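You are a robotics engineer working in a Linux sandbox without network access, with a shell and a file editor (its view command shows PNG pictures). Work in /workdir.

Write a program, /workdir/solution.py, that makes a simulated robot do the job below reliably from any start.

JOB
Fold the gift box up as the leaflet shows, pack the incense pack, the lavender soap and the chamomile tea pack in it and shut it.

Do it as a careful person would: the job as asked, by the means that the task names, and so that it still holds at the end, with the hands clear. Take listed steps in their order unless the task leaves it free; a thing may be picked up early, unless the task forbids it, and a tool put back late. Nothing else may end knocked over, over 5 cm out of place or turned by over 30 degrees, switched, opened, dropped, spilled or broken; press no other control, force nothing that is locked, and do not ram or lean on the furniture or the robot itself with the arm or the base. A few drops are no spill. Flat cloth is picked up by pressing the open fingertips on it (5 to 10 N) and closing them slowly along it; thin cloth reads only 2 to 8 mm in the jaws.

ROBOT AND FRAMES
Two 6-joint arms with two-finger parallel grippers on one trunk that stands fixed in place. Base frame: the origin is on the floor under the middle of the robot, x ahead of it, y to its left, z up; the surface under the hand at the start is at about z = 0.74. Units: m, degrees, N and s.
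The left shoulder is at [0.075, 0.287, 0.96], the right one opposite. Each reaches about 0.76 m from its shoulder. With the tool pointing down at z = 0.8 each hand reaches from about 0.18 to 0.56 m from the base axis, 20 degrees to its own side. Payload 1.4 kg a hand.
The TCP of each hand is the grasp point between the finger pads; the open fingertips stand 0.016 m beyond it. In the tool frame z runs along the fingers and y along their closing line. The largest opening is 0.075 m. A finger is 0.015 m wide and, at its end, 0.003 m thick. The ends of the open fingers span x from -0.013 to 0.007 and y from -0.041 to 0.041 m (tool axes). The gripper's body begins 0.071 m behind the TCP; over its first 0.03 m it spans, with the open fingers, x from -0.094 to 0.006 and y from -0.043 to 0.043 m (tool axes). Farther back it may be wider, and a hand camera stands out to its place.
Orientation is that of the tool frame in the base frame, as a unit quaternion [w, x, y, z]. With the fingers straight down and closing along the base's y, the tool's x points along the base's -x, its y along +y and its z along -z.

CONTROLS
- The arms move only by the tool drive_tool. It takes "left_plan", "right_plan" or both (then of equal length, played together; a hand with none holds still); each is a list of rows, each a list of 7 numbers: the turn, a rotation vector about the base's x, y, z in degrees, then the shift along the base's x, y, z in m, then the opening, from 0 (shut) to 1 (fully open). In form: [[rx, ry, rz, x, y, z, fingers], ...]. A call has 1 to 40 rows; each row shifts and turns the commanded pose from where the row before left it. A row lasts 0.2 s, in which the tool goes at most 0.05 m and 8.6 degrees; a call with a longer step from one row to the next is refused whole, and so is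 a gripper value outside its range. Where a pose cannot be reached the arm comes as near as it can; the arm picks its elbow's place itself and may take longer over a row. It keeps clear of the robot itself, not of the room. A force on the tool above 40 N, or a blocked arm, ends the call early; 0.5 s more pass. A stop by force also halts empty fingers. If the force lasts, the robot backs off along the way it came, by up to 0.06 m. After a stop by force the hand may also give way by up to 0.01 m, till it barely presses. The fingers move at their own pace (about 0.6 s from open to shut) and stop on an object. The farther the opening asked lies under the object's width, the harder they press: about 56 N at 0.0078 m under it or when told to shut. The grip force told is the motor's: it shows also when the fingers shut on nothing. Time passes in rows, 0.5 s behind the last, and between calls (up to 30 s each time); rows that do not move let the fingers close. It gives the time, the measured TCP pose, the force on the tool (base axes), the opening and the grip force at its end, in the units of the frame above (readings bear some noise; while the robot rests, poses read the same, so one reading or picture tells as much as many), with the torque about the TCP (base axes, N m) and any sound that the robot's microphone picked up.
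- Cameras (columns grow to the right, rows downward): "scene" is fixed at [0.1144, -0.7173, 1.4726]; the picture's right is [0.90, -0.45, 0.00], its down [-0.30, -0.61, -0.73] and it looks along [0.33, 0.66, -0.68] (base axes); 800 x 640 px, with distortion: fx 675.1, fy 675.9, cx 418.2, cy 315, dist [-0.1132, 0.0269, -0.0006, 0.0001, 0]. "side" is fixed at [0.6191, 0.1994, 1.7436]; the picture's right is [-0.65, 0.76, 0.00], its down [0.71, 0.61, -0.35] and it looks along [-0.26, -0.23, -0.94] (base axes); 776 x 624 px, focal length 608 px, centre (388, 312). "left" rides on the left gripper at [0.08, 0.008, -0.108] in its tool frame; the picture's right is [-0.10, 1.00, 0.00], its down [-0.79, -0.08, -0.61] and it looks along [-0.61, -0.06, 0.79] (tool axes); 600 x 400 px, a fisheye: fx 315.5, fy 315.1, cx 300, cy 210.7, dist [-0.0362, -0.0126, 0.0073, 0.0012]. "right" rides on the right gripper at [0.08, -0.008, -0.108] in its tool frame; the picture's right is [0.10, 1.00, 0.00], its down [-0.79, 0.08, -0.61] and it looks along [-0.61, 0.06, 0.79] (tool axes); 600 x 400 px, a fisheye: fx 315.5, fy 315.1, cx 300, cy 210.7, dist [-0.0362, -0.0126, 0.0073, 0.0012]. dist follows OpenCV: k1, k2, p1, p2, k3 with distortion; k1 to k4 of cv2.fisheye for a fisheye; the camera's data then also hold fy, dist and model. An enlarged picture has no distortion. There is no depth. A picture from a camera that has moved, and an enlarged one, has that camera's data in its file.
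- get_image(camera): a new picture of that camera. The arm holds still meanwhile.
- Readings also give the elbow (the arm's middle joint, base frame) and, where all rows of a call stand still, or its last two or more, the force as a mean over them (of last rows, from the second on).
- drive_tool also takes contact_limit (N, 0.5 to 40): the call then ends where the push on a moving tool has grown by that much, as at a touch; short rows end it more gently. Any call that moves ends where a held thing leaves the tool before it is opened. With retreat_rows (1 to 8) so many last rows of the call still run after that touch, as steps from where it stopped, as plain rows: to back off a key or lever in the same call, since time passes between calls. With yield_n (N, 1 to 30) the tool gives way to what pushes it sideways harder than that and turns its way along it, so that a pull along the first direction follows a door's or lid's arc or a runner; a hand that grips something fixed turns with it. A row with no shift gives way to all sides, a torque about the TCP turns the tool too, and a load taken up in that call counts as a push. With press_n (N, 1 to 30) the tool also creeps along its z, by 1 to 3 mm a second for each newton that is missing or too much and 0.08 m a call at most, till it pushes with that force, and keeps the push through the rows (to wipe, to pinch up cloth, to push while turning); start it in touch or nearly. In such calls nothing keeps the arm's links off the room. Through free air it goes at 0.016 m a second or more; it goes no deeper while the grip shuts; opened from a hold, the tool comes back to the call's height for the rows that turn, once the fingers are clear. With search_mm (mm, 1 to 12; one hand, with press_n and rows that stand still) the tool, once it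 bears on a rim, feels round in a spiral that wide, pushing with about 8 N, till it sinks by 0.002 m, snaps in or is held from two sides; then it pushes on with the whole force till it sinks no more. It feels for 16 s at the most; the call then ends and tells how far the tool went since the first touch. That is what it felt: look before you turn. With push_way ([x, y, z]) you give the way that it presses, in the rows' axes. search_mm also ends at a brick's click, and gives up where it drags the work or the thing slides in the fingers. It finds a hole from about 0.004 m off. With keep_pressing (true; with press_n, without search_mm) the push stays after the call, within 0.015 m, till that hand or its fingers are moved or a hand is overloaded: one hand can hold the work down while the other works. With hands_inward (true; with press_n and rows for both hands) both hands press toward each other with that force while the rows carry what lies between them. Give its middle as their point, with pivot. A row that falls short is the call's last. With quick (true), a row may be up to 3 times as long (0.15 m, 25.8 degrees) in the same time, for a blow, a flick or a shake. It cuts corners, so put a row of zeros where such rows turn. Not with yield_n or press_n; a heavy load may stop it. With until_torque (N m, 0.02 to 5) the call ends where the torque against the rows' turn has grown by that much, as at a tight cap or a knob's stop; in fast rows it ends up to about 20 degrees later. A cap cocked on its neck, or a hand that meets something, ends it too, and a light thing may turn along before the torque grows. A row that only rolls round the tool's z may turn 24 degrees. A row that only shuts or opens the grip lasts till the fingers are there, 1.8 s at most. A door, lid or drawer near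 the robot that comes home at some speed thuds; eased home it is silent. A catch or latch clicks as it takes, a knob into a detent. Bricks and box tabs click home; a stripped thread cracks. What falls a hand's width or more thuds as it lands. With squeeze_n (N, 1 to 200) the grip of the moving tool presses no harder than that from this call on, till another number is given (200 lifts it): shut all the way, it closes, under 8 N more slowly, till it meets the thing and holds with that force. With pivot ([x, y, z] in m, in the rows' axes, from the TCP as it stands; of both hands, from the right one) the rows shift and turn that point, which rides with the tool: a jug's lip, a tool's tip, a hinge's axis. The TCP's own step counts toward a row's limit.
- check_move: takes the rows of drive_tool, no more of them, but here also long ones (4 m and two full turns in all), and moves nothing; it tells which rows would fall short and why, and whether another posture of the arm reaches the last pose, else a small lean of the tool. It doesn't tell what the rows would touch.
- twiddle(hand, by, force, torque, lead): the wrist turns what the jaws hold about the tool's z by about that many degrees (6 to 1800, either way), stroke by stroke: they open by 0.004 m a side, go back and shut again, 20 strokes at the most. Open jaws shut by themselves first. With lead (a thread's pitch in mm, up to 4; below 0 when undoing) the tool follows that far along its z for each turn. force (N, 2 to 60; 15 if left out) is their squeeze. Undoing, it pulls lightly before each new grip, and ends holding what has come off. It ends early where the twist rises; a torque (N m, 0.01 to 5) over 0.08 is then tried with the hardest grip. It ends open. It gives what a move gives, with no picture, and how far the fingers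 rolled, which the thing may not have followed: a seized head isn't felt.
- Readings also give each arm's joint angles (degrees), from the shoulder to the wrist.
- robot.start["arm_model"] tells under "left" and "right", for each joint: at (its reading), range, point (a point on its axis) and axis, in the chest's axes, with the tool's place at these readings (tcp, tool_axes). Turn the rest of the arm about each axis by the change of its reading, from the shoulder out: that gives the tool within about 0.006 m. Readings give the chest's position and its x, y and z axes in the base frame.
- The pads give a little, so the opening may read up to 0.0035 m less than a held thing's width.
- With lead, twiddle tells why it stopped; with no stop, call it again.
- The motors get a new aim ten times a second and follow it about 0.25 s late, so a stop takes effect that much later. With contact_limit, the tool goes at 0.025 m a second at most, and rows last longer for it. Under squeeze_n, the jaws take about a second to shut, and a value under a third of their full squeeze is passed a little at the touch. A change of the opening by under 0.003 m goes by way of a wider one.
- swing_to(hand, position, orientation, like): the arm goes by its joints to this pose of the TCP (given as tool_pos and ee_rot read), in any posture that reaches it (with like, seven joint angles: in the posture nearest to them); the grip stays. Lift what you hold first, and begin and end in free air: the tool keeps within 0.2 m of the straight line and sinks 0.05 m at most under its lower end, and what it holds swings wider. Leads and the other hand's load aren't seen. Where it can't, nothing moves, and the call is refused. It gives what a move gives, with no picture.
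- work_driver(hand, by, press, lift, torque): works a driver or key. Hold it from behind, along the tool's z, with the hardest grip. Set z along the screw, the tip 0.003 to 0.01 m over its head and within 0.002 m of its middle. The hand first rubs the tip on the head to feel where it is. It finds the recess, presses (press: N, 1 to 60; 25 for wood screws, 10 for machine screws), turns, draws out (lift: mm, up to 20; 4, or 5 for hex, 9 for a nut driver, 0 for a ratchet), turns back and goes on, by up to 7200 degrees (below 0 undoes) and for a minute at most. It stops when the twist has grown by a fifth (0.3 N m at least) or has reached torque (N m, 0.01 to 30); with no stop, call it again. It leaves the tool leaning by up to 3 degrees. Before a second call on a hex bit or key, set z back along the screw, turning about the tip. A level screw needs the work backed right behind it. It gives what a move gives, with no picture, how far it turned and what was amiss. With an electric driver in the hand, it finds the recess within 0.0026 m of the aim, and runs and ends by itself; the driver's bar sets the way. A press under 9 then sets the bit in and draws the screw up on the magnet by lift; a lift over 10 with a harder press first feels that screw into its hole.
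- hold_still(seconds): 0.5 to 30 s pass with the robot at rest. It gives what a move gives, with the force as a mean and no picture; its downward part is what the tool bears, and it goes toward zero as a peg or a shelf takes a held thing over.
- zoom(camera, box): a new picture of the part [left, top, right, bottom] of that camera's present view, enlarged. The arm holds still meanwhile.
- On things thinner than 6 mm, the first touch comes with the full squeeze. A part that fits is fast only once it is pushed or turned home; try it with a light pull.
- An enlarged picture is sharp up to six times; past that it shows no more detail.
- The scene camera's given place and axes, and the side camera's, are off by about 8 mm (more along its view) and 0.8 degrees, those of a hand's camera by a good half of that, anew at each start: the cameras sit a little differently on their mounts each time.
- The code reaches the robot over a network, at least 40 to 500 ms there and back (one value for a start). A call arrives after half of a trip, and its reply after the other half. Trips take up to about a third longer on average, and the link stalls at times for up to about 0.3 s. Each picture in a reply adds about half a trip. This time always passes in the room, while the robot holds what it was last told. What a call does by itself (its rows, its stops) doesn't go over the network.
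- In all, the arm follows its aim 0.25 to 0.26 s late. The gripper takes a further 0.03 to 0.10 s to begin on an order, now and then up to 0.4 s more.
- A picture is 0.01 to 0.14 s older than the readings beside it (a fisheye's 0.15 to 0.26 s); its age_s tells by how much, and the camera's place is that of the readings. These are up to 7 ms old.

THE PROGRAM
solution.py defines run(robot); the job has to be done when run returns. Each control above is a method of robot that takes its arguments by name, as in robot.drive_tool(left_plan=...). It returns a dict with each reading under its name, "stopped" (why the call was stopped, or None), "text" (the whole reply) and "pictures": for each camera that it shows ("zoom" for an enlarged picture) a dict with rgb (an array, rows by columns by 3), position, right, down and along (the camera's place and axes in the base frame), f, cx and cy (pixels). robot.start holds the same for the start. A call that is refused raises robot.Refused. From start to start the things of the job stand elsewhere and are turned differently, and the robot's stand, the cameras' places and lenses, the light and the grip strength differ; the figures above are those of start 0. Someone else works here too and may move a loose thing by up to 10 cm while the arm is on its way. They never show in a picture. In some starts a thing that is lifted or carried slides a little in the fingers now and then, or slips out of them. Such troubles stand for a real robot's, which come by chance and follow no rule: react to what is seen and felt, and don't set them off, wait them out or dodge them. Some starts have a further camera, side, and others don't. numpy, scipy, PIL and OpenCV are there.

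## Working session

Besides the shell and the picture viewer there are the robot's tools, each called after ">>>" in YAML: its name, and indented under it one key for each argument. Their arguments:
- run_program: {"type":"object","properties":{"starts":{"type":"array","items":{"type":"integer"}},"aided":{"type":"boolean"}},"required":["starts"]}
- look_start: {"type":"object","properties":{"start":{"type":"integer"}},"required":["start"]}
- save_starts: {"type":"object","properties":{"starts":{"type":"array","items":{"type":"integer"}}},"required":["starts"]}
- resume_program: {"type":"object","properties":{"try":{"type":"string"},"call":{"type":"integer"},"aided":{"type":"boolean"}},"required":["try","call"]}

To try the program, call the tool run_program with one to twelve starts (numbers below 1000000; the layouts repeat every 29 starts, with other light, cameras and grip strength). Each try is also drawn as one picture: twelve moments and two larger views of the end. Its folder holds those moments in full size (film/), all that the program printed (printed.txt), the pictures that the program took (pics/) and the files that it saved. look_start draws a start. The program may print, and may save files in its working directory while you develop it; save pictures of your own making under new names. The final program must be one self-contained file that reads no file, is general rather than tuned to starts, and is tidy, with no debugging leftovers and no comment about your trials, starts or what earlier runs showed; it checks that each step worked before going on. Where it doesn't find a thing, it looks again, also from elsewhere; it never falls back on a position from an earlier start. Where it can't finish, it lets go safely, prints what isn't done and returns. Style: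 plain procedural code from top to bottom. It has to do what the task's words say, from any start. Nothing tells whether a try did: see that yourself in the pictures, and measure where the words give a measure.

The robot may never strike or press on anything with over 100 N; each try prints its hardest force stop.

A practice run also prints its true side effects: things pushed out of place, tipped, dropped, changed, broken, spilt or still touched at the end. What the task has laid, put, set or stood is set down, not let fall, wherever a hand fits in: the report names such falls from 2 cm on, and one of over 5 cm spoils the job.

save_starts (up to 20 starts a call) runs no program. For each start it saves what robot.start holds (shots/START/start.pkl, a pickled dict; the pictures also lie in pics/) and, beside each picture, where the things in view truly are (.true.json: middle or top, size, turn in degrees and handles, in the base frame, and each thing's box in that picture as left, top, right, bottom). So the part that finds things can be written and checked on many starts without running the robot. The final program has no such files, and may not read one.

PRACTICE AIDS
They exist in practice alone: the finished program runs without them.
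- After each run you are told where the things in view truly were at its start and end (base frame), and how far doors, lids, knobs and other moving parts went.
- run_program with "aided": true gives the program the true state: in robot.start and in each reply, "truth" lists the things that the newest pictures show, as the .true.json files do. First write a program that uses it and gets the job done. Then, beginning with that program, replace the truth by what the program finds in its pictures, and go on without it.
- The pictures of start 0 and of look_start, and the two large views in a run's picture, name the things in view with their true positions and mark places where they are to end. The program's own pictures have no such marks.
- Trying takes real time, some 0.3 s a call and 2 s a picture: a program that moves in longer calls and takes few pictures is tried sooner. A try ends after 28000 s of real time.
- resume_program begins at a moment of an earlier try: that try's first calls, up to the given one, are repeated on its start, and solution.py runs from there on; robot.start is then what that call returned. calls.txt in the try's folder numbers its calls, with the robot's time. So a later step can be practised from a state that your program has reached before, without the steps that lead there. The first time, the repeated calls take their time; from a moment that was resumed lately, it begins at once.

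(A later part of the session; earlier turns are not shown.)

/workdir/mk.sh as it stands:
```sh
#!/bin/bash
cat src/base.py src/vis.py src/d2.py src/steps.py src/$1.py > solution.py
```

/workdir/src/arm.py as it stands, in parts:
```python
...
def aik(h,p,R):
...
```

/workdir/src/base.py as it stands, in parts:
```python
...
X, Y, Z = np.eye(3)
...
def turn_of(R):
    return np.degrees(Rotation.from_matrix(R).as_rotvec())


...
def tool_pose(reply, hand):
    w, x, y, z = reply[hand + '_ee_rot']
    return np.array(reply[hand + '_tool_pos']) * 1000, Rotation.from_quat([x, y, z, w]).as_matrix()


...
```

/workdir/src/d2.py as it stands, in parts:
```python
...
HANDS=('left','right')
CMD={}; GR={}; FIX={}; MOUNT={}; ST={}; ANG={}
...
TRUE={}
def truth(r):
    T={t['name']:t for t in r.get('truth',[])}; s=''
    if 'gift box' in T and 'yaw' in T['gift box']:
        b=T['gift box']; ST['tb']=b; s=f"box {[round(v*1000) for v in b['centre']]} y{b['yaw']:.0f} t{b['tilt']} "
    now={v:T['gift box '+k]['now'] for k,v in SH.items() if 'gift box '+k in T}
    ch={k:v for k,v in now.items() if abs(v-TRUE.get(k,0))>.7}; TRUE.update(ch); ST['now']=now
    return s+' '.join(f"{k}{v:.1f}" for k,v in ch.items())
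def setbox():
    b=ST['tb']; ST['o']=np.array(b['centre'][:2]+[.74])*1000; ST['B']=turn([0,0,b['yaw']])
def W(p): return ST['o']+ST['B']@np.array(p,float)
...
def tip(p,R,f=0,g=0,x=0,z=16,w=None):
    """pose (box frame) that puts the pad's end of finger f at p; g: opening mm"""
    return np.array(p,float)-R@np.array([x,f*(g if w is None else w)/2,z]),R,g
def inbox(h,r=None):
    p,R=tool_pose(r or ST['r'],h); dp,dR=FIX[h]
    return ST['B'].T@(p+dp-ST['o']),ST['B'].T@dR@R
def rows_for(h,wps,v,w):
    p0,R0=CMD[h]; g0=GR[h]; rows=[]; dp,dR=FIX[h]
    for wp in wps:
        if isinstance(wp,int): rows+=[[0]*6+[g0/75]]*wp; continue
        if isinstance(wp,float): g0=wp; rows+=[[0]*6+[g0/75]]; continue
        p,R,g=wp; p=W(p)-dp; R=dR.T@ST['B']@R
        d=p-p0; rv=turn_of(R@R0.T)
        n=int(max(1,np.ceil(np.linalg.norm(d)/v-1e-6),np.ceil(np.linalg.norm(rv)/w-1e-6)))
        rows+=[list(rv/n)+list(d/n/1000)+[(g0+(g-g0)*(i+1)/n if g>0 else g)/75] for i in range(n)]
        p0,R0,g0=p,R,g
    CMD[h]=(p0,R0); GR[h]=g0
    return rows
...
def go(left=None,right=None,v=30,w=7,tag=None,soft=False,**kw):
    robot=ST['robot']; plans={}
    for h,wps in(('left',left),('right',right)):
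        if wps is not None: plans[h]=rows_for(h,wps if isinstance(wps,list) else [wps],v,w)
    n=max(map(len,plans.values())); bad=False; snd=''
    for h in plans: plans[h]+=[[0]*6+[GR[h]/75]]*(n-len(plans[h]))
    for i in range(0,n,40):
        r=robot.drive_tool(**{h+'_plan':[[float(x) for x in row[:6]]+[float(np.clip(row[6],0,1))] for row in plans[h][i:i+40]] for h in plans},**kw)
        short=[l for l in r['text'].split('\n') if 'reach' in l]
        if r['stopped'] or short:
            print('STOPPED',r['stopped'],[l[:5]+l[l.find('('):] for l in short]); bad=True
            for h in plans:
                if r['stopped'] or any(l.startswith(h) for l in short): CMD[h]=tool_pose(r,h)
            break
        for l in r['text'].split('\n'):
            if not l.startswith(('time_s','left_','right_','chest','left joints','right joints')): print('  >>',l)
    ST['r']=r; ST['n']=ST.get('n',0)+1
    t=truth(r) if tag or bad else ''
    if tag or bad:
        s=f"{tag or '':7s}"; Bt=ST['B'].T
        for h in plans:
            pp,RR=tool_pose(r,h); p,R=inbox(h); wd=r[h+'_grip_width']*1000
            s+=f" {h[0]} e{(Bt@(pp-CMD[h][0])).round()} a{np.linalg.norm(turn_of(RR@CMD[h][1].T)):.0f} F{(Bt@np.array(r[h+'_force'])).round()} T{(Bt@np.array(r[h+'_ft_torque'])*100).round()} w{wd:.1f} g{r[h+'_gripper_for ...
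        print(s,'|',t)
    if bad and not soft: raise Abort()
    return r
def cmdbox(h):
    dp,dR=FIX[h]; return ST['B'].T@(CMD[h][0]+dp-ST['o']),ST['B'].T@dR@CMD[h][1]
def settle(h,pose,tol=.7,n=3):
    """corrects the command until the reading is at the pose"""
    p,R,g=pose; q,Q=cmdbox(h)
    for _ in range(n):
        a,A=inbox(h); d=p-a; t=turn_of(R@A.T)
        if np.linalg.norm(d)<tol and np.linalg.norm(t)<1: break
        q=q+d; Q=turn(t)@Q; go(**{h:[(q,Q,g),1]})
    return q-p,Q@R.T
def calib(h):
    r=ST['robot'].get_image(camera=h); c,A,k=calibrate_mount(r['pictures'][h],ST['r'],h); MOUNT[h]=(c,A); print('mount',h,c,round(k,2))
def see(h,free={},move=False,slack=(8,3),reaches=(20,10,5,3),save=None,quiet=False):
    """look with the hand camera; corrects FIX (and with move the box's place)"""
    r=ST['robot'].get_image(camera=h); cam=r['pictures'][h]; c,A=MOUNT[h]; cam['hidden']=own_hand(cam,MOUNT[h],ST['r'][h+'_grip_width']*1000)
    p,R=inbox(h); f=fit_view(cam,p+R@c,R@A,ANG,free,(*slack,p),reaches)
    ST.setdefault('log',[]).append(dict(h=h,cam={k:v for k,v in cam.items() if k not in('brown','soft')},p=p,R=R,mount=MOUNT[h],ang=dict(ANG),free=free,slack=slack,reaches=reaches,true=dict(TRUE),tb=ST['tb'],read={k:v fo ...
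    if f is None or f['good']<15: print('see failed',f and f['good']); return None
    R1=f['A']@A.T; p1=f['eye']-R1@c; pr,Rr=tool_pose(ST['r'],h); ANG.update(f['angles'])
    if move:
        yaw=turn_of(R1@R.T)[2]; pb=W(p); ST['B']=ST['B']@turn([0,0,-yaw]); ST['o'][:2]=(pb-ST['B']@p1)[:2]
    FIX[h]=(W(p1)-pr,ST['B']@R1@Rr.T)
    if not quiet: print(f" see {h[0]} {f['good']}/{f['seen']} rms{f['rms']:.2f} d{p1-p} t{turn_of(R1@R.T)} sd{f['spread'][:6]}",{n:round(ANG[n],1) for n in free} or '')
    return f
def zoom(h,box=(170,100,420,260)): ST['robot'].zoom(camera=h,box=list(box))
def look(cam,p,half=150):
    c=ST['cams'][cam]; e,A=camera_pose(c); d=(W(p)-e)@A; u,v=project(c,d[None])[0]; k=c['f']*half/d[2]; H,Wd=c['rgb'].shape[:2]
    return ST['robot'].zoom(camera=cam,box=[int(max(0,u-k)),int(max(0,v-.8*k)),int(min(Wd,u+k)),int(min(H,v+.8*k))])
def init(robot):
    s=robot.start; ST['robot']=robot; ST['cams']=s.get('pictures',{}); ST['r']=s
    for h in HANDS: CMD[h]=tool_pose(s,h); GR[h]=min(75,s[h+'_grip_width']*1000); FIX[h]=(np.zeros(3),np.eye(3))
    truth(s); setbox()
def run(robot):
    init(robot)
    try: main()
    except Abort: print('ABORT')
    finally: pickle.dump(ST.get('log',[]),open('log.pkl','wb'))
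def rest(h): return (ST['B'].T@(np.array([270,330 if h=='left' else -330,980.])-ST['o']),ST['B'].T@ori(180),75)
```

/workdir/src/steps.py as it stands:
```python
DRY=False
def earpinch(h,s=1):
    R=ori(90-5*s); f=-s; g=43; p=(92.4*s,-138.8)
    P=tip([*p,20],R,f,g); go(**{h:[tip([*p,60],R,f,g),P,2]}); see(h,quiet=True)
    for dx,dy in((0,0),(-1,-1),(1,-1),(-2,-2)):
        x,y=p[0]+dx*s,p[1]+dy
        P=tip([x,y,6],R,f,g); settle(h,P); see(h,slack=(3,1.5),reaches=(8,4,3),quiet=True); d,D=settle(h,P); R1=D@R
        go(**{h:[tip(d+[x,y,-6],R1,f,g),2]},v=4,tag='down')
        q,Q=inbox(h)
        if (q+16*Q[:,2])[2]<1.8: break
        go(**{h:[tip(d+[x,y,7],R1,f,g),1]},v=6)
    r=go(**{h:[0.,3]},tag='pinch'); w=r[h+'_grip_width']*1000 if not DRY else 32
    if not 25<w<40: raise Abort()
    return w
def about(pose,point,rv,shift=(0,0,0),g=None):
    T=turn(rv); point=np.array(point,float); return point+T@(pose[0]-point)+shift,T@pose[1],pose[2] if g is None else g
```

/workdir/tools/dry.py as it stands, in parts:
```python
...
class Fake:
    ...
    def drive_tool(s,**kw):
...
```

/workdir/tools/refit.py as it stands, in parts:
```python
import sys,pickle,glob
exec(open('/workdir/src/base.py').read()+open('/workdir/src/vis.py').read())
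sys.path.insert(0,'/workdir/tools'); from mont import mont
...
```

```bash
cd /workdir
cat > tools/reach.py <<'EOF'
import sys; sys.path.insert(0,'/workdir/src')
from arm import *
def turn(v): return Rot.from_rotvec(np.radians(v)).as_matrix()
def ori(yaw,pitch=0,roll=0): return turn([0,0,yaw])@np.diag([1.,-1,-1])@turn([0,pitch,0])@turn([-roll,0,0])
def marg(h,p,R,box):
    B=turn([0,0,box[2]]); P=np.array([box[0],box[1],740.])+B@(np.array(p,float)-16*R[:,2])
    return aik(h,P/1000,B@R)[1]
def span(h,p,f,box,lo=-90,hi=90):
    ok=[a for a in range(lo,hi+1,5) if marg(h,p,f(a),box)>4]
    return f'{ok[0]:3d}..{ok[-1]:3d}' if ok else '   -    '
EOF
cat > w/r2.py <<'EOF'
exec(open('/workdir/tools/reach.py').read())
print('tilt>0: fingers toward +X.  cols: earroll | far side R(90,p0) R(90,p25) R(270,p-25) L(270,p25) | near side R(90,25) R(270,-25) L(270,25) L(90,-25)')
for yaw in(0,-20,-40):
  for cx in(310,350):
    for cy in(-100,-30,40):
        b=(cx,cy,yaw); T=lambda y,p:(lambda a:turn([0,-a,0])@ori(y,p))
        print(b,span('right',(105,-139,10),T(85,0),b),'|',*[span(h,(92,Y,15),T(y,p),b) for h,Y,y,p in(('right',-50,90,0),('right',-50,90,25),('right',-50,270,-25),('left',50,270,25))],'|',*[span(h,(-92,Y,15),T(y,p),b) for h,Y,y,p in(('right',-50,90,25),('right',-50,270,-25),('left',50,270,25),('left',50,90,-25))],sep='  ')
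EOF
python3 w/r2.py
```

```text
tilt>0: fingers toward +X.  cols: earroll | far side R(90,p0) R(90,p25) R(270,p-25) L(270,p25) | near side R(90,25) R(270,-25) L(270,25) L(90,-25)
(310, -100, 0)  -30.. 50  |  -30.. 55  -40.. 50  -35.. 55   60.. 65  |  -70..  5  -65.. 15     -      -60.. 80
(310, -30, 0)  -30.. 55  |  -25.. 65  -40.. 55  -35.. 60  -40.. 60  |  -70..-35  -65.. 65  -70..-60  -65.. 70
(310, 40, 0)  -25..-25  |   75.. 75  -40.. 60  -30.. 65  -40.. 55  |  -70..-60  -65.. 75  -70..-30  -65.. 60
(350, -100, 0)  -25.. 55  |  -25.. 60  -30.. 55  -25.. 55   55.. 70  |  -65.. 15  -55.. 25     -      -55.. 75
(350, -30, 0)  -20.. 60  |  -20.. 65  -30.. 60  -25.. 60  -30.. 60  |  -65..-25  -60.. 55  -65..-55  -55.. 65
(350, 40, 0)  -20.. 65  |   70.. 75  -30.. 65  -20.. 70  -30.. 60  |  -65..-55  -55.. 70  -65..-15  -60.. 55
(310, -100, -20)  -40..  0  |  -40..-30  -55.. 45  -45.. 55  -15.. 70  |  -85.. 90  -75.. 85  -50.. 45  -45.. 60
(310, -30, -20)  -45..-40  |     -      -60..-50  -50.. 65  -20.. 65  |  -85..-75  -80.. 80  -55.. 40  -50.. 50
(310, 40, -20)     -      |     -         -      -50.. 75  -25.. 60  |  -85..-85  -80.. 80  -55.. 30  -50.. 25
(350, -100, -20)  -35..  0  |  -35..-30  -45.. 50  -40.. 60   -5.. 75  |  -80..-55  -70.. 80  -45.. 50  -35.. 60
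(350, -30, -20)     -      |     -      -50..-50  -45.. 65  -10.. 70  |  -80..-75  -75.. 85  -45.. 45  -40.. 50
(350, 40, -20)     -      |   85.. 85     -      -45.. 75  -15.. 65  |     -      -75.. 85  -50.. 45  -45.. 35
(310, -100, -40)  -60.. 90  |  -55.. 90  -70..-55  -65.. 70    5.. 80  |  -90.. 90  -85.. 80  -35.. 55  -30.. 50
(310, -30, -40)  -65.. 90  |   85.. 85  -75..-75  -70.. 80   -5.. 75  |   80.. 80  -80.. 75  -40.. 55  -35.. 45
(310, 40, -40)   80.. 85  |     -         -      -75.. 85  -10.. 75  |     -      -80.. 70  -40.. 65  -40.. 35
(350, -100, -40)  -50..-45  |     -      -65..-60  -60.. 70   15.. 85  |  -90.. 90  -85.. 85  -25.. 60  -25.. 55
(350, -30, -40)   90.. 90  |     -         -      -65.. 80    5.. 80  |   85.. 85  -80.. 80  -30.. 60  -30.. 55
(350, 40, -40)   85.. 85  |     -         -      -70.. 85    0.. 80  |     -      -85.. 75  -35.. 70  -35.. 55
```

```bash
cd /workdir && cat >> src/steps.py <<'EOF'
def carry(h,x,y,yaw,lift=6):
    p,R=cmdbox(h); q,Q=inbox(h); go(**{h:[(q+[0,0,lift],R,0)]}); ST['o'][:2]=x,y; ST['B']=turn([0,0,yaw])
    go(**{h:[(q+[0,0,lift],R,0),1,(p,R,0),2]},v=12,w=3,tag='carry')
def lean(s,t,R): return turn([0,-s*t,0])@R
EOF
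cat > src/g5.py <<'EOF'
def main():
    h='right'; s=1
    go(left=rest('left'),right=[tip([0,-20,110],ori(200),g=75),2]); calib('right'); see('right')
    w=earpinch(h); carry(h,330,-50,3); P=(*cmdbox(h),0)
    go(**{h:[about(P,[93,0,-4],[0,-s*a,0],[0,0,-4]) for a in (14,28,42,55)]+[2]},tag='roll')
    go(**{h:[w+8.,2]},tag='open'); q,Q=cmdbox(h); R=ori(270,-15); y=-50
    go(**{h:[(q+[0,-25,10],Q,w+8),tip([130,-170,40],ori(90,0,30),g=50),tip([90,-170,80],ori(100),g=60),tip([70,-150,80],ori(180),g=60),tip([86,y,60],R,1,60),2]},tag='off')
    ANG.update(TRUE); see(h,free={'side+':10},move=True,slack=(10,3))
    for k,top in enumerate((15,30,45,56)):
        P=tip([86,y,14],R,1,60); go(**{h:[P,1]}); see(h,free={'side+':10},move=True,slack=(4,2)); d,D=settle(h,P,n=2); R1=D@R
        go(**{h:[tip(d+[87,y,-15],R1,1,60),2]},v=8,tag='down')
        if k==0:
            for t,g in((3,48),(10,42),(15,32),(15,15)): go(**{h:[tip(d+[87,y,-15],lean(s,t,R1),1,g),1]},v=3,w=3,tag=f'v{g}')
        go(**{h:[tip(d+[89,y,-12],lean(s,15,R1),1,3),0.,3]},v=5,tag='shut')
        go(**{h:[tip(d+[89,y,-8],lean(s,top,R1),1,0),2]},w=4,tag=f'to{90+top}')
        if k==3: look('scene',[60,-60,30])
        go(**{h:[tip(d+[89,y,0],lean(s,10,R1),1,0),tip(d+[80,y,8],R1,1,60),2,tip(d+[80,y,60],R1,1,60)]},tag='rel'); ANG.update(TRUE)
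EOF
./mk.sh g5; python3 tools/dry.py 5
```

```text
dry ok 6 t0 
```

>>> run_program:
  starts: [5]
  aided: true

```text
start 5: the program ran to its end; ended at 46 s after 26 calls; force stops 0; side effects: gift box right side is still touched; picture: runs/036_start5/film.png
truly, at the start (base frame, m): gift box middle [0.361, -0.039, 0.741], turned 6.0 degrees; incense pack middle [0.547, -0.284, 0.75], turned -116.0 degrees; gift box inside top [0.361, -0.037, 0.743], turned 6.0 degrees; lavender soap middle [0.608, 0.24, 0.75], turned -173.0 degrees; chamomile tea pack middle [0.499, 0.307, 0.75], turned -33.0 degrees; gift box wall top middle [0.374, -0.172, 0.741], turned to -0.0 degrees (shut 90.0, open 0.0); gift box front wall middle [0.371, -0.144, 0.741], turned to -0.0 degrees (shut 90.0, open 0.0); gift box inner wall middle [0.377, -0.198, 0.741], turned to 0.0 degrees (shut 90.0, open 0.0); gift box left front ear middle [0.257, -0.157, 0.741], turned to -0.0 degrees (shut 90.0, open 0.0); gift box right front ear middle [0.487, -0.135, 0.741], turned to -0.0 degrees (shut 90.0, open 0.0); gift box left side middle [0.246, -0.051, 0.741], turned to 0.0 degrees (shut 90.0, open 0.0); gift box right side middle [0.476, -0.028, 0.741], turned to 0.0 degrees (shut 90.0, open 0.0); gift box back wall middle [0.35, 0.066, 0.741], turned to -0.0 degrees (shut 90.0, open 0.0); gift box left back ear middle [0.236, 0.054, 0.741], turned to 0.0 degrees (shut 90.0, open 0.0); gift box right back ear middle [0.465, 0.077, 0.741], turned to 0.0 degrees (shut 90.0, open 0.0); gift box lid flap middle [0.331, 0.262, 0.741], turned to 0.0 degrees (shut 90.0, open 0.0)
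truly, at the end (base frame, m): gift box middle [0.335, -0.061, 0.742], turned 4.0 degrees; incense pack middle [0.547, -0.284, 0.75], turned -116.0 degrees; gift box inside top [0.335, -0.059, 0.743], turned 4.0 degrees; lavender soap middle [0.608, 0.24, 0.75], turned -173.0 degrees; chamomile tea pack middle [0.499, 0.307, 0.75], turned -33.0 degrees; gift box right front ear middle [0.455, -0.16, 0.752], turned to -0.0 degrees (shut 90.0, open 0.0); gift box right side middle [0.448, -0.053, 0.752], turned to 27.0 degrees (shut 90.0, open 0.0); gift box front wall middle [0.342, -0.166, 0.742], turned to 0.1 degrees (shut 90.0, open 0.0); gift box wall top middle [0.344, -0.193, 0.742], turned to -0.0 degrees (shut 90.0, open 0.0); gift box inner wall middle [0.346, -0.22, 0.742], turned to 0.0 degrees (shut 90.0, open 0.0); gift box right back ear middle [0.44, 0.052, 0.753], turned to 0.8 degrees (shut 90.0, open 0.0); gift box back wall middle [0.327, 0.045, 0.742], turned to -0.0 degrees (shut 90.0, open 0.0); gift box left front ear middle [0.227, -0.176, 0.742], turned to 0.0 degrees (shut 90.0, open 0.0); gift box left side middle [0.219, -0.069, 0.742], turned to 0.0 degrees (shut 90.0, open 0.0); leaflet middle [0.711, -0.078, 0.873], turned -90.0 degrees; gift box lid flap middle [0.314, 0.241, 0.741], turned to 0.0 degrees (shut 90.0, open 0.0)
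truly, parts that move: gift box wall top turns from 90 (shut) to 0 (open) degrees: -0 at the start, -0 to 0.4 on the way, -0 at the end; gift box front wall turns from 90 (shut) to 0 (open) degrees: -0 at the start, -1 to 0.1 on the way, 0.1 at the end; gift box inner wall turns from 90 (shut) to 0 (open) degrees: 0 at the start, 0 to 0.4 on the way, 0 at the end; gift box left front ear turns from 90 (shut) to 0 (open) degrees: -0 at the start, -0 to -0 on the way, 0 at the end; gift box right front ear turns from 90 (shut) to 0 (open) degrees: -0 at the start, -1.1 to -0 on the way, -0 at the end; gift box left side turns from 90 (shut) to 0 (open) degrees: 0 at the start, 0 to 0 on the way, 0 at the end; gift box right side turns from 90 (shut) to 0 (open) degrees: 0 at the start, -0.7 to 56.8 on the way, 27 at the end; gift box back wall turns from 90 (shut) to 0 (open) degrees: -0 at the start, -0 to 0.2 on the way, -0 at the end
mount right [  77.    -5.7 -105.3] 0.53
 see r 185/185 rms0.25 d[ 1.3 -1.2 -1. ] t[2.6 1.1 3.6] sd[0.9 0.7 0.4 0.1 0.2 0.1] 
down    r e[1 0 8] a0 F[ 1 -0 2] T[-7 -9 -2] w42.8 g0 tip[ 115 -141  0] | box [361, -39, 741] y6 t0 
pinch   r e[3 1 8] a1 F[-0 -0 3] T[-1 4 1] w32.8 g57 tip[ 117 -141  0] | box [364, -40, 742] y6 t0 
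carry   r e[1 2 7] a0 F[3 1 4] T[-7 -5 -5] w32.8 g56 tip[ 115 -140  -0] | box [331, -50, 742] y3 t0 rear+0.8
roll    r e[ 7 5 12] a4 F[0 0 3] T[29 21 -5] w32.4 g56 tip[ 115 -136  20] | box [334, -50, 742] y5 t0 side+56.8 ear+-1.1
open    r e[10 5 16] a4 F[-0 -1 4] T[6 9 0] w40.4 g0 tip[ 118 -136  24] | box [336, -50, 742] y6 t0 side+26.2 ear+-0.0 front-1.0
off     r e[-2 -1 1] a0 F[-1 -0 0] T[-1 1 0] w60.4 g0 tip[114 -51 61] | box [336, -60, 742] y4 t0 front-0.0
 see r 90/91 rms0.39 d[-2.2  7.9 -3. ] t[-0.1  0.6 -1.2] sd[0.8 1.8 1.4 0.3 0.3 0.1] {'side+': np.float64(25.3)}
 see r 49/51 rms0.34 d[-0.5  2.6  1.4] t[-0.3 -0.3  0.3] sd[0.7 2.2 2.7 0.6 0.6 0.2] {'side+': np.float64(23.3)}
down    r e[-0 1 20] a1 F[-1 -1 7] T[-2 29 5] w60.5 g1 tip[119 -49  5] | box [336, -60, 741] y4 t0 
v48     r e[ 2 2 20] a1 F[ 0 -1 10] T[ 1 32 3] w48.6 g1 tip[114 -48  6] | box [337, -61, 742] y4 t0 
STOPPED stopped in row 4 (right hand): the held thing left the tool; the commanded pose is now the measured one []
v42     r e[0 0 0] a0 F[ 1 -0 1] T[ 1 -0 1] w40.2 g0 tip[115 -48 13] | box [335, -61, 742] y4 t0 side+27.1
ABORT
```

```bash
cd /workdir && python3 - <<'EOF'
s=open('src/d2.py').read()
i=s.index('def rows_for'); j=s.index('    ST[\'r\']=r; ST[\'n\']')
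s=s[:i]+'''def between(a,b,v,w):
    d=b[0]-a[0]; rv=turn_of(b[1]@a[1].T)
    n=int(max(1,np.ceil(np.linalg.norm(d)/v-1e-6),np.ceil(np.linalg.norm(rv)/w-1e-6)))
    return [(a[0]+d*f,turn(rv*f)@a[1],a[2]+(b[2]-a[2])*f if b[2]>0 else 0) for f in np.arange(1,n+1)/n]
def path_for(h,wps,v,w):
    path=[(*CMD[h],GR[h])]; dp,dR=FIX[h]
    for wp in wps:
        if isinstance(wp,int): path+=[path[-1]]*wp
        elif isinstance(wp,float): path+=[(*path[-1][:2],wp)]
        else: path+=between(path[-1],(W(wp[0])-dp,dR.T@ST['B']@wp[1],wp[2]),v,w)
    return path[1:]
class Abort(Exception): pass
def go(left=None,right=None,v=30,w=7,tag=None,soft=False,**kw):
    robot=ST['robot']; plans={}; bad=False; lost=0
    for h,wps in(('left',left),('right',right)):
        if wps is not None: plans[h]=path_for(h,wps if isinstance(wps,list) else [wps],v,w)
    while any(plans.values()):
        n=min(40,max(map(len,plans.values()))); rows={}
        for h,P in plans.items():
            P+=[P[-1] if P else (*CMD[h],GR[h])]*(n-len(P)); Q=[(*CMD[h],GR[h])]+P[:n]
            rows[h+'_plan']=[[float(x) for x in (*turn_of(b[1]@a[1].T),*(b[0]-a[0])/1000,np.clip(b[2]/75,0,1))] for a,b in zip(Q,Q[1:])]
        r=robot.drive_tool(**rows,**kw)
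        short=[l for l in r['text'].split('\\n') if 'reach' in l]
        if r['stopped'] and 'left the tool' in r['stopped'] and lost<4:
            lost+=1; k=int(r['stopped'].split('row ')[1].split()[0].rstrip(':,'))-1; print('  lost',k,n)
            for h,P in plans.items():
                CMD[h]=tool_pose(r,h); GR[h]=P[k][2]; plans[h]=between((*CMD[h],GR[h]),P[k],30,7)+P[k+1:]
            continue
        for h,P in plans.items(): CMD[h]=P[n-1][:2]; GR[h]=P[n-1][2]; plans[h]=P[n:]
        if r['stopped'] or short:
            print('STOPPED',r['stopped'],[l[:5]+l[l.find('('):] for l in short]); bad=True
            for h in plans:
                if r['stopped'] or any(l.startswith(h) for l in short): CMD[h]=tool_pose(r,h)
            break
        for l in r['text'].split('\\n'):
            if not l.startswith(('time_s','left_','right_','chest','left joints','right joints')): print('  >>',l)
'''+s[j:]
s=s.replace("{n:round(ANG[n],1) for n in free} or ''","*[f'{n}{ANG[n]:.1f}' for n in free]")
s=s.replace("    truth(s); setbox()\n","""    truth(s); setbox()
def resumed(**mounts):
    for h in HANDS:
        y=8 if h=='left' else -8; k=.1*y/8
        MOUNT[h]=(np.array(mounts.get(h,(80,y,-108.))),Rotation.from_matrix(np.array([[-k*.99,.995,0],[-.788,-k*.78,-.611],[-.608,-k*.6,.791]]).T).as_matrix())
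    ANG.update(TRUE)
""")
open('src/d2.py','w').write(s)
EOF
./mk.sh g5; python3 tools/dry.py 5
```

```text
dry ok 6 t0 
```

>>> run_program:
  starts: [5]
  aided: true

```text
start 5: the program ran to its end; ended at 105 s after 55 calls; force stops 0; side effects: none; picture: runs/037_start5/film.png
truly, at the start (base frame, m): gift box middle [0.361, -0.039, 0.741], turned 6.0 degrees; incense pack middle [0.547, -0.284, 0.75], turned -116.0 degrees; gift box inside top [0.361, -0.037, 0.743], turned 6.0 degrees; lavender soap middle [0.608, 0.24, 0.75], turned -173.0 degrees; chamomile tea pack middle [0.499, 0.307, 0.75], turned -33.0 degrees; gift box wall top middle [0.374, -0.172, 0.741], turned to -0.0 degrees (shut 90.0, open 0.0); gift box front wall middle [0.371, -0.144, 0.741], turned to -0.0 degrees (shut 90.0, open 0.0); gift box inner wall middle [0.377, -0.198, 0.741], turned to 0.0 degrees (shut 90.0, open 0.0); gift box left front ear middle [0.257, -0.157, 0.741], turned to -0.0 degrees (shut 90.0, open 0.0); gift box right front ear middle [0.487, -0.135, 0.741], turned to -0.0 degrees (shut 90.0, open 0.0); gift box left side middle [0.246, -0.051, 0.741], turned to 0.0 degrees (shut 90.0, open 0.0); gift box right side middle [0.476, -0.028, 0.741], turned to 0.0 degrees (shut 90.0, open 0.0); gift box back wall middle [0.35, 0.066, 0.741], turned to -0.0 degrees (shut 90.0, open 0.0); gift box left back ear middle [0.236, 0.054, 0.741], turned to 0.0 degrees (shut 90.0, open 0.0); gift box right back ear middle [0.465, 0.077, 0.741], turned to 0.0 degrees (shut 90.0, open 0.0); gift box lid flap middle [0.331, 0.262, 0.741], turned to 0.0 degrees (shut 90.0, open 0.0)
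truly, at the end (base frame, m): gift box middle [0.366, -0.061, 0.741], turned 12.0 degrees; incense pack middle [0.547, -0.284, 0.75], turned -116.0 degrees; gift box inside top [0.366, -0.059, 0.743], turned 12.0 degrees; lavender soap middle [0.608, 0.24, 0.75], turned -173.0 degrees; chamomile tea pack middle [0.499, 0.307, 0.75], turned -33.0 degrees; gift box right front ear middle [0.5, -0.143, 0.748], turned to 0.8 degrees (shut 90.0, open 0.0); gift box right side middle [0.479, -0.038, 0.748], turned to 14.9 degrees (shut 90.0, open 0.0); gift box front wall middle [0.388, -0.165, 0.742], turned to 0.1 degrees (shut 90.0, open 0.0); gift box wall top middle [0.393, -0.191, 0.742], turned to -0.0 degrees (shut 90.0, open 0.0); gift box inner wall middle [0.398, -0.218, 0.742], turned to 0.0 degrees (shut 90.0, open 0.0); gift box right back ear middle [0.458, 0.065, 0.748], turned to 0.7 degrees (shut 90.0, open 0.0); gift box back wall middle [0.345, 0.043, 0.742], turned to 0.1 degrees (shut 90.0, open 0.0); gift box left front ear middle [0.275, -0.189, 0.742], turned to 0.1 degrees (shut 90.0, open 0.0); gift box left side middle [0.253, -0.084, 0.742], turned to 0.1 degrees (shut 90.0, open 0.0); gift box left back ear middle [0.232, 0.019, 0.742], turned to 0.3 degrees (shut 90.0, open 0.0); leaflet middle [0.711, -0.078, 0.873], turned -90.0 degrees
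truly, parts that move: gift box wall top turns from 90 (shut) to 0 (open) degrees: -0 at the start, -0 to 0.1 on the way, -0 at the end; gift box front wall turns from 90 (shut) to 0 (open) degrees: -0 at the start, -0.9 to 1.4 on the way, 0.1 at the end; gift box inner wall turns from 90 (shut) to 0 (open) degrees: 0 at the start, 0 to 0.6 on the way, 0 at the end; gift box left front ear turns from 90 (shut) to 0 (open) degrees: -0 at the start, -0 to 0.1 on the way, 0.1 at the end; gift box right front ear turns from 90 (shut) to 0 (open) degrees: -0 at the start, -1 to 1 on the way, 0.8 at the end; gift box left side turns from 90 (shut) to 0 (open) degrees: 0 at the start, 0 to 0.2 on the way, 0.1 at the end; gift box right side turns from 90 (shut) to 0 (open) degrees: 0 at the start, -0.5 to 57 on the way, 14.9 at the end; gift box back wall turns from 90 (shut) to 0 (open) degrees: -0 at the start, -0 to 2.5 on the way, 0.1 at the end
 1.7 0.6 0.4 0.2] side+20.9
down    r e[-1 0 21] a0 F[-2 -1 8] T[-5 24 4] w60.2 g1 tip[118 -49  5] | box [335, -61, 742] y5 t0 
v48     r e[ 1 1 21] a1 F[ 1 -0 12] T[ 7 35 6] w48.5 g1 tip[114 -49  6] | box [336, -61, 742] y5 t0 
v42     r e[ 5 2 21] a2 F[-1 -0 12] T[ 6 37 -2] w43.1 g9 tip[116 -48  9] | box [336, -61, 742] y5 t0 side+31.7
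v32     r e[15 4 27] a4 F[-0 -1 13] T[ 2 49 3] w35.0 g16 tip[120 -45 16] | box [338, -60, 742] y5 t0 side+35.0
v15     r e[25 5 38] a6 F[-1 0 17] T[ -8 74 -17] w20.5 g34 tip[123 -45 25] | box [339, -59, 741] y6 t0 side+46.9
shut    r e[27 5 41] a6 F[-4 -3 18] T[ 6 76 2] w15.6 g57 tip[121 -44 29] | box [339, -59, 741] y6 t0 side+53.8
to105   r e[26 5 39] a7 F[-2 -2 17] T[ 1 65 1] w13.7 g56 tip[119 -44 31] | box [339, -59, 741] y6 t0 side+57.0
rel     r e[-3 1 -3] a1 F[-1 -1 -3] T[ 6 -7 7] w59.5 g0 tip[109 -49 56] | box [320, -54, 742] y1 t0 side+22.4
 see r 21/26 rms0.37 d[ 4.9  0.  -0.4] t[ 1.3 -1.  -1.3] sd[3.  4.  3.6 1.2 0.8 1.2] side+32.0
down    r e[-1 -2 21] a1 F[-2 -2 8] T[ 2 29 7] w59.7 g0 tip[116 -50  5] | box [320, -54, 750] y1 t6 side+11.9 back1.6
shut    r e[10 1 16] a3 F[-3 -1 9] T[3 2 3] w0.0 g44 tip[102 -48  4] | box [331, -57, 756] y4 t9 side+9.4 front1.4 back2.5
to120   r e[11 1 13] a3 F[-2 -1 7] T[-1 4 1] w0.0 g44 tip[102 -48  5] | box [331, -57, 755] y4 t9 
rel     r e[-1 0 -5] a0 F[ 0 -1 -2] T[ 0 -6 -2] w60.1 g0 tip[109 -48 54] | box [350, -62, 742] y9 t0 side+19.6 front0.3 back-0.0
 see r 20/20 rms0.52 d[-0.8 -0.   1.9] t[-1.6  2.2 -0.7] sd[3.9 4.  3.7 1.2 0.9 1.9] side+19.6
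down    r e[ 1 -1 23] a1 F[-4 -1 10] T[-5 20 6] w59.7 g1 tip[117 -50  7] | box [350, -62, 741] y9 t0 side+2.8
shut    r e[12 3 18] a3 F[-2 0 8] T[1 8 6] w0.0 g44 tip[102 -47  6] | box [360, -62, 741] y11 t0 side+14.7
to135   r e[10 3 14] a3 F[-0 -0 3] T[ 3 -7 -1] w0.0 g44 tip[ 98 -46  6] | box [360, -62, 741] y11 t0 
rel     r e[-1 -1 -3] a1 F[-1 -1 -3] T[-6 -7 -6] w59.5 g0 tip[107 -51 56] | box [356, -62, 741] y10 t0 
 see r 19/19 rms0.17 d[-0.4 -0.   1. ] t[-0.9  1.1 -0.4] sd[3.9 4.  3.7 1.  0.9 1.8] side+14.7
down    r e[-1 2 24] a0 F[-4 -2 11] T[-6 17 6] w59.6 g0 tip[116 -50  9] | box [356, -62, 741] y10 t0 side+6.7
shut    r e[11 4 18] a3 F[-3 -1 10] T[-0 8 -2] w0.0 g44 tip[102 -48  7] | box [368, -62, 741] y12 t0 side+14.8
to146   r e[ 9 5 13] a3 F[ 2 -1 2] T[ 8 -10  3] w0.0 g44 tip[ 99 -48  6] | box [371, -61, 741] y12 t0 
rel     r e[-1 -1 -1] a1 F[-0 0 -2] T[ 1 -3 -3] w60.3 g0 tip[109 -54 59] | box [366, -61, 741] y12 t0
```

```bash
cd /workdir
cat > w/r3.py <<'EOF'
exec(open('/workdir/tools/reach.py').read())
T=lambda y,p:(lambda a:turn([0,-a,0])@ori(y,p))
for yaw in(10,0,-10,-20):
  for cx in(310,340):
    for cy in(-160,-110,-60,-10):
        b=(cx,cy,yaw)
        e=span('right',(105,-139,10),T(85,0),b,0,75)
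        if not e.startswith('  0'): continue
        o=[span(h,(105,Y,15),T(y,p),b) for h,Y,y,p in(('right',-40,270,-40),('right',40,270,-25),('right',40,270,-40),('left',50,270,25),('left',50,270,45),('left',50,90,-25),('left',50,90,-45))]
        print(b,e,'|',*o,sep='  ')
EOF
python3 w/r3.py
```

```text
(310, -160, 10)    0.. 55  |  -25.. 60  -30.. 55  -30.. 55   75.. 75   65.. 65  -20.. 85  -55.. 70
(310, -110, 10)    0.. 55  |  -25.. 55  -25.. 60  -30.. 55   70.. 70     -      -30.. 80  -55.. 65
(310, -60, 10)    0.. 55  |  -30.. 55  -25.. 65  -30.. 60     -         -      -35.. 70  -55.. 55
(310, -10, 10)    0.. 60  |  -30.. 60  -15.. 70  -25.. 65  -45..-45  -60.. 45  -40.. 65  -55.. 50
(340, -160, 10)    0.. 60  |  -20.. 60  -25.. 60  -25.. 55   70.. 75   60.. 65  -15.. 85  -40.. 75
(340, -110, 10)    0.. 60  |  -20.. 60  -20.. 60  -25.. 60   70.. 70   60.. 60  -20.. 80  -45.. 65
(340, -60, 10)    0.. 60  |  -25.. 60  -15.. 65  -25.. 60   65.. 65   55.. 55  -30.. 75  -50.. 60
(340, -10, 10)    0.. 60  |  -20.. 60  -10.. 70  -20.. 65  -40.. 60  -55.. 50  -30.. 70  -50.. 55
(310, -160, 0)    0.. 55  |  -30.. 50  -30.. 55  -35.. 50   65.. 75   55.. 70  -10.. 85  -30.. 70
(310, -110, 0)    0.. 50  |  -35.. 50  -30.. 60  -35.. 55   60.. 70   50.. 60  -20.. 75  -35.. 65
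(310, -60, 0)    0.. 55  |  -35.. 50  -30.. 65  -40.. 60   50.. 60  -50.. 55  -25.. 70  -40.. 60
(310, -10, 0)    0.. 55  |  -40.. 55  -25.. 70  -35.. 65  -35.. 55  -50.. 55  -30.. 65  -40.. 55
(340, -160, 0)    0.. 55  |  -25.. 55  -25.. 60  -30.. 55   60.. 75   55.. 70    0.. 85  -20.. 75
(340, -110, 0)    0.. 55  |  -30.. 55  -25.. 65  -30.. 55   55.. 70   45.. 65  -10.. 80  -30.. 65
(340, -60, 0)    0.. 55  |  -30.. 55  -20.. 70  -30.. 60   45.. 65  -45.. 60  -20.. 70  -30.. 60
(340, -10, 0)    0.. 60  |  -30.. 60  -15.. 75  -25.. 65  -30.. 60  -45.. 60  -25.. 65  -35.. 55
(310, -160, -10)    0.. 50  |  -40.. 50  -35.. 60  -40.. 50   50.. 75   40.. 75    0.. 80  -15.. 75
(310, -110, -10)    0.. 50  |  -45.. 45  -35.. 65  -45.. 55   40.. 70  -35.. 70  -10.. 75  -20.. 65
(310, -60, -10)    0..  5  |  -45.. 50  -35.. 70  -45.. 60  -25.. 65  -35.. 65  -15.. 70  -25.. 60
(340, -160, -10)    0.. 50  |  -35.. 50  -30.. 60  -35.. 55   45.. 80   35.. 80    5.. 85  -10.. 75
(340, -110, -10)    0.. 50  |  -40.. 50  -30.. 65  -40.. 55  -15.. 75  -25.. 75   -5.. 75  -15.. 70
(340, -60, -10)    0.. 55  |  -40.. 55  -25.. 70  -40.. 60  -20.. 70  -30.. 70  -10.. 70  -20.. 65
(310, -160, -20)    0.. 40  |  -45.. 45  -40.. 60  -50.. 50    0.. 80  -10.. 85    5.. 80   -5.. 75
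(310, -110, -20)    0.. 10  |  -50.. 45  -40.. 65  -55.. 55  -10.. 75  -15.. 75    0.. 75  -10.. 70
(340, -160, -20)    0.. 50  |  -40.. 45  -35.. 65  -45.. 55    5.. 80    0.. 90   10.. 85    5.. 80
(340, -110, -20)    0.. 10  |  -45.. 50  -35.. 70  -50.. 55    0.. 75   -5.. 80    5.. 75   -5.. 75
```

```bash
cd /workdir && cat >> src/steps.py <<'EOF'
def side_pose(s,a,R0,y,r,g=0,off=0,dz=0,tilt=None):
    c,n=np.cos(np.radians(a)),np.sin(np.radians(a))
    return tip([s*(91.6+r*c-off*n),y,1.4+r*n+off*c+dz],lean(s,a-90 if tilt is None else tilt,R0),0,g)
def first_roll(h='right',s=1,top=55):
    P=(*cmdbox(h),0); w=ST['r'][h+'_grip_width']*1000 if not DRY else 32.
    go(**{h:[about(P,[93,0,-4],[0,-s*a,0],[0,0,-4]) for a in np.linspace(0,top,5)[1:]]+[2]},tag='roll')
    go(**{h:[w+8.,2]},tag='open'); q,Q=cmdbox(h)
    go(**{h:[(q+[0,-15,18],Q,w+8),(q+[0,-35,25],Q,w+8),tip([110,-190,70],ori(90,0,30),g=50),tip([30,-230,140],ori(150),g=60)]},tag='off')
EOF
cat > src/g6.py <<'EOF'
def main():
    h='right'; s=1
    go(left=rest('left'),right=[tip([0,-20,110],ori(200),g=75),2]); calib('right'); see('right')
    w=earpinch(h); carry(h,325,-10,0); first_roll()
    ANG.update(TRUE); h='left'; R0=ori(270,42); y=30
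    go(left=[tip([0,60,130],ori(200),g=75),2]); calib(h); see(h,free={'side+':10},move=True,slack=(12,4))
    go(left=[tip([100,y+40,80],lean(s,-10,R0),g=40),side_pose(s,30,R0,y+25,62,30,12,8,-42),2]); see(h,free={'side+':5},slack=(6,3))
    P=side_pose(s,27,R0,y,30,30,7,0,-42); go(left=[P,1],v=10,tag='in'); zoom(h)
    go(left=[side_pose(s,48,R0,y,28,4,0,-3),0.,2],v=4,tag='pinch'); zoom(h)
    go(left=[side_pose(s,a,R0,y,28,0,0,-8) for a in(60,75,90)]+[2],tag='to90')
    for top in(105,120,135,147):
        go(left=[side_pose(s,75,R0,y,28,0,0,0),40.,2],tag='rel'); a0=TRUE.get('side+',60) if not DRY else 60
        ANG.update(TRUE); see(h,free={'side+':10},move=True,slack=(6,3))
        go(left=[side_pose(s,a0,R0,y,22,40),0.,3],tag='pinch')
        go(left=[side_pose(s,a,R0,y,22,0,0,-8) for a in np.arange(top,a0,-12)[::-1]]+[2],tag=f'to{top}')
    ST['robot'].hold_still(seconds=15)
    go(left=[side_pose(s,100,R0,y,22,0,0,0),50.,2],tag='rel')
EOF
./mk.sh g6; python3 tools/dry.py 5
```

```text
call 12 after off       joints (-6, 'left', 16, [12.0, 82.0, 37.0, 94.0, 41.0, 104.0])
call 13 after off       joints (-2, 'left', 0, [13.0, 81.0, 41.0, 90.0, 40.0, 105.0]) table -19 ('f-2', 'left', 4)
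call 15 after in        table -15 ('f-2', 'left', 0)
call 17 after pinch     joints (3, 'left', 5, [18.0, 51.0, 102.0, 21.0, 47.0, 115.0]) table -11 ('f-2', 'left', 0)
call 18 after to90      joints (3, 'left', 0, [19.0, 48.0, 107.0, 13.0, 49.0, 115.0]) table -2 ('f-2', 'left', 3)
call 19 after rel       joints (4, 'left', 0, [17.0, 56.0, 90.0, 38.0, 44.0, 114.0]) table -18 ('f-2', 'left', 2)
call 20 after pinch     joints (3, 'left', 3, [18.0, 51.0, 103.0, 18.0, 48.0, 115.0]) table -13 ('f-2', 'left', 1)
call 21 after to105     joints (3, 'left', 0, [20.0, 44.0, 120.0, -9.0, 54.0, 115.0]) table -6 ('f+2', 'left', 0)
call 22 after rel       joints (4, 'left', 0, [17.0, 56.0, 90.0, 38.0, 44.0, 114.0]) table -18 ('f-2', 'left', 2)
call 23 after pinch     joints (3, 'left', 2, [18.0, 52.0, 100.0, 23.0, 47.0, 115.0]) table -16 ('f+2', 'left', 9)
call 24 after to120     joints (3, 'left', 1, [21.0, 44.0, 126.0, -22.0, 57.0, 115.0]) table -13 ('f+2', 'left', 0)
call 25 after rel       joints (4, 'left', 0, [17.0, 56.0, 90.0, 38.0, 44.0, 114.0]) table -18 ('f-2', 'left', 2)
call 26 after pinch     joints (3, 'left', 3, [18.0, 51.0, 103.0, 18.0, 48.0, 115.0]) table -22 ('hand1', 'left', 12)
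call 27 after to135     joints (3, 'left', 4, [21.0, 44.0, 122.0, -13.0, 55.0, 115.0]) table -19 ('f+2', 'left', 0)
call 28 after rel       joints (4, 'left', 0, [17.0, 56.0, 90.0, 38.0, 44.0, 114.0]) table -18 ('f-2', 'left', 2)
call 29 after pinch     joints (0, 'left', 14, [27.0, 62.0, 141.0, -88.0, 71.0, 105.0]) table -31 ('hand1', 'left', 14)
call 31 after to147     joints (3, 'left', 5, [21.0, 43.0, 126.0, -21.0, 57.0, 115.0]) table -26 ('hand1', 'left', 0)
dry ok 6 t0 
```

```bash
cd /workdir && sed -i 's/R0=ori(270,42)/R0=ori(90,-42)/; s/carry(h,325,-10,0)/carry(h,315,-20,6)/; s/tip(\[0,60,130\],ori(200),g=75)/tip([0,60,130],ori(150),g=75)/' src/g6.py && ./mk.sh g6; python3 tools/dry.py 5
```

```text
call 12 after off       joints (-8, 'left', 14, [17.0, 86.0, 18.0, 96.0, 36.0, -60.0])
call 13 after off       joints (-1, 'left', 0, [18.0, 81.0, 28.0, 89.0, 36.0, -59.0])
call 29 after pinch     joints (2, 'left', 14, [50.0, 54.0, 146.0, -86.0, 98.0, -63.0]) plate -11 ('wr0', 'plate', 'left', 14) table 1 ('hand1', 'left', 14)
call 31 after to147     plate 4 ('wr0', 'plate', 'left', 0)
dry ok 6 t0 
```

```bash
cd /workdir && sed -i 's/carry(h,315,-20,6)/carry(h,328,0,8)/; s/side_pose(s,30,R0,y+25,62,30,12,8,-42)/side_pose(s,30,R0,y+35,56,30,12,4,-38)/; s/tip(\[100,y+40,80\],lean(s,-10,R0),g=40)/tip([110,y+50,70],lean(s,-15,R0),g=40)/; s/(105,120,135,147)/(105,120,132,143)/' src/g6.py && ./mk.sh g6; python3 tools/dry.py 5
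```

```text
call 29 after pinch     plate 3 ('wr0', 'plate', 'left', 13) table 5 ('hand3', 'left', 13)
dry ok 6 t0 
```

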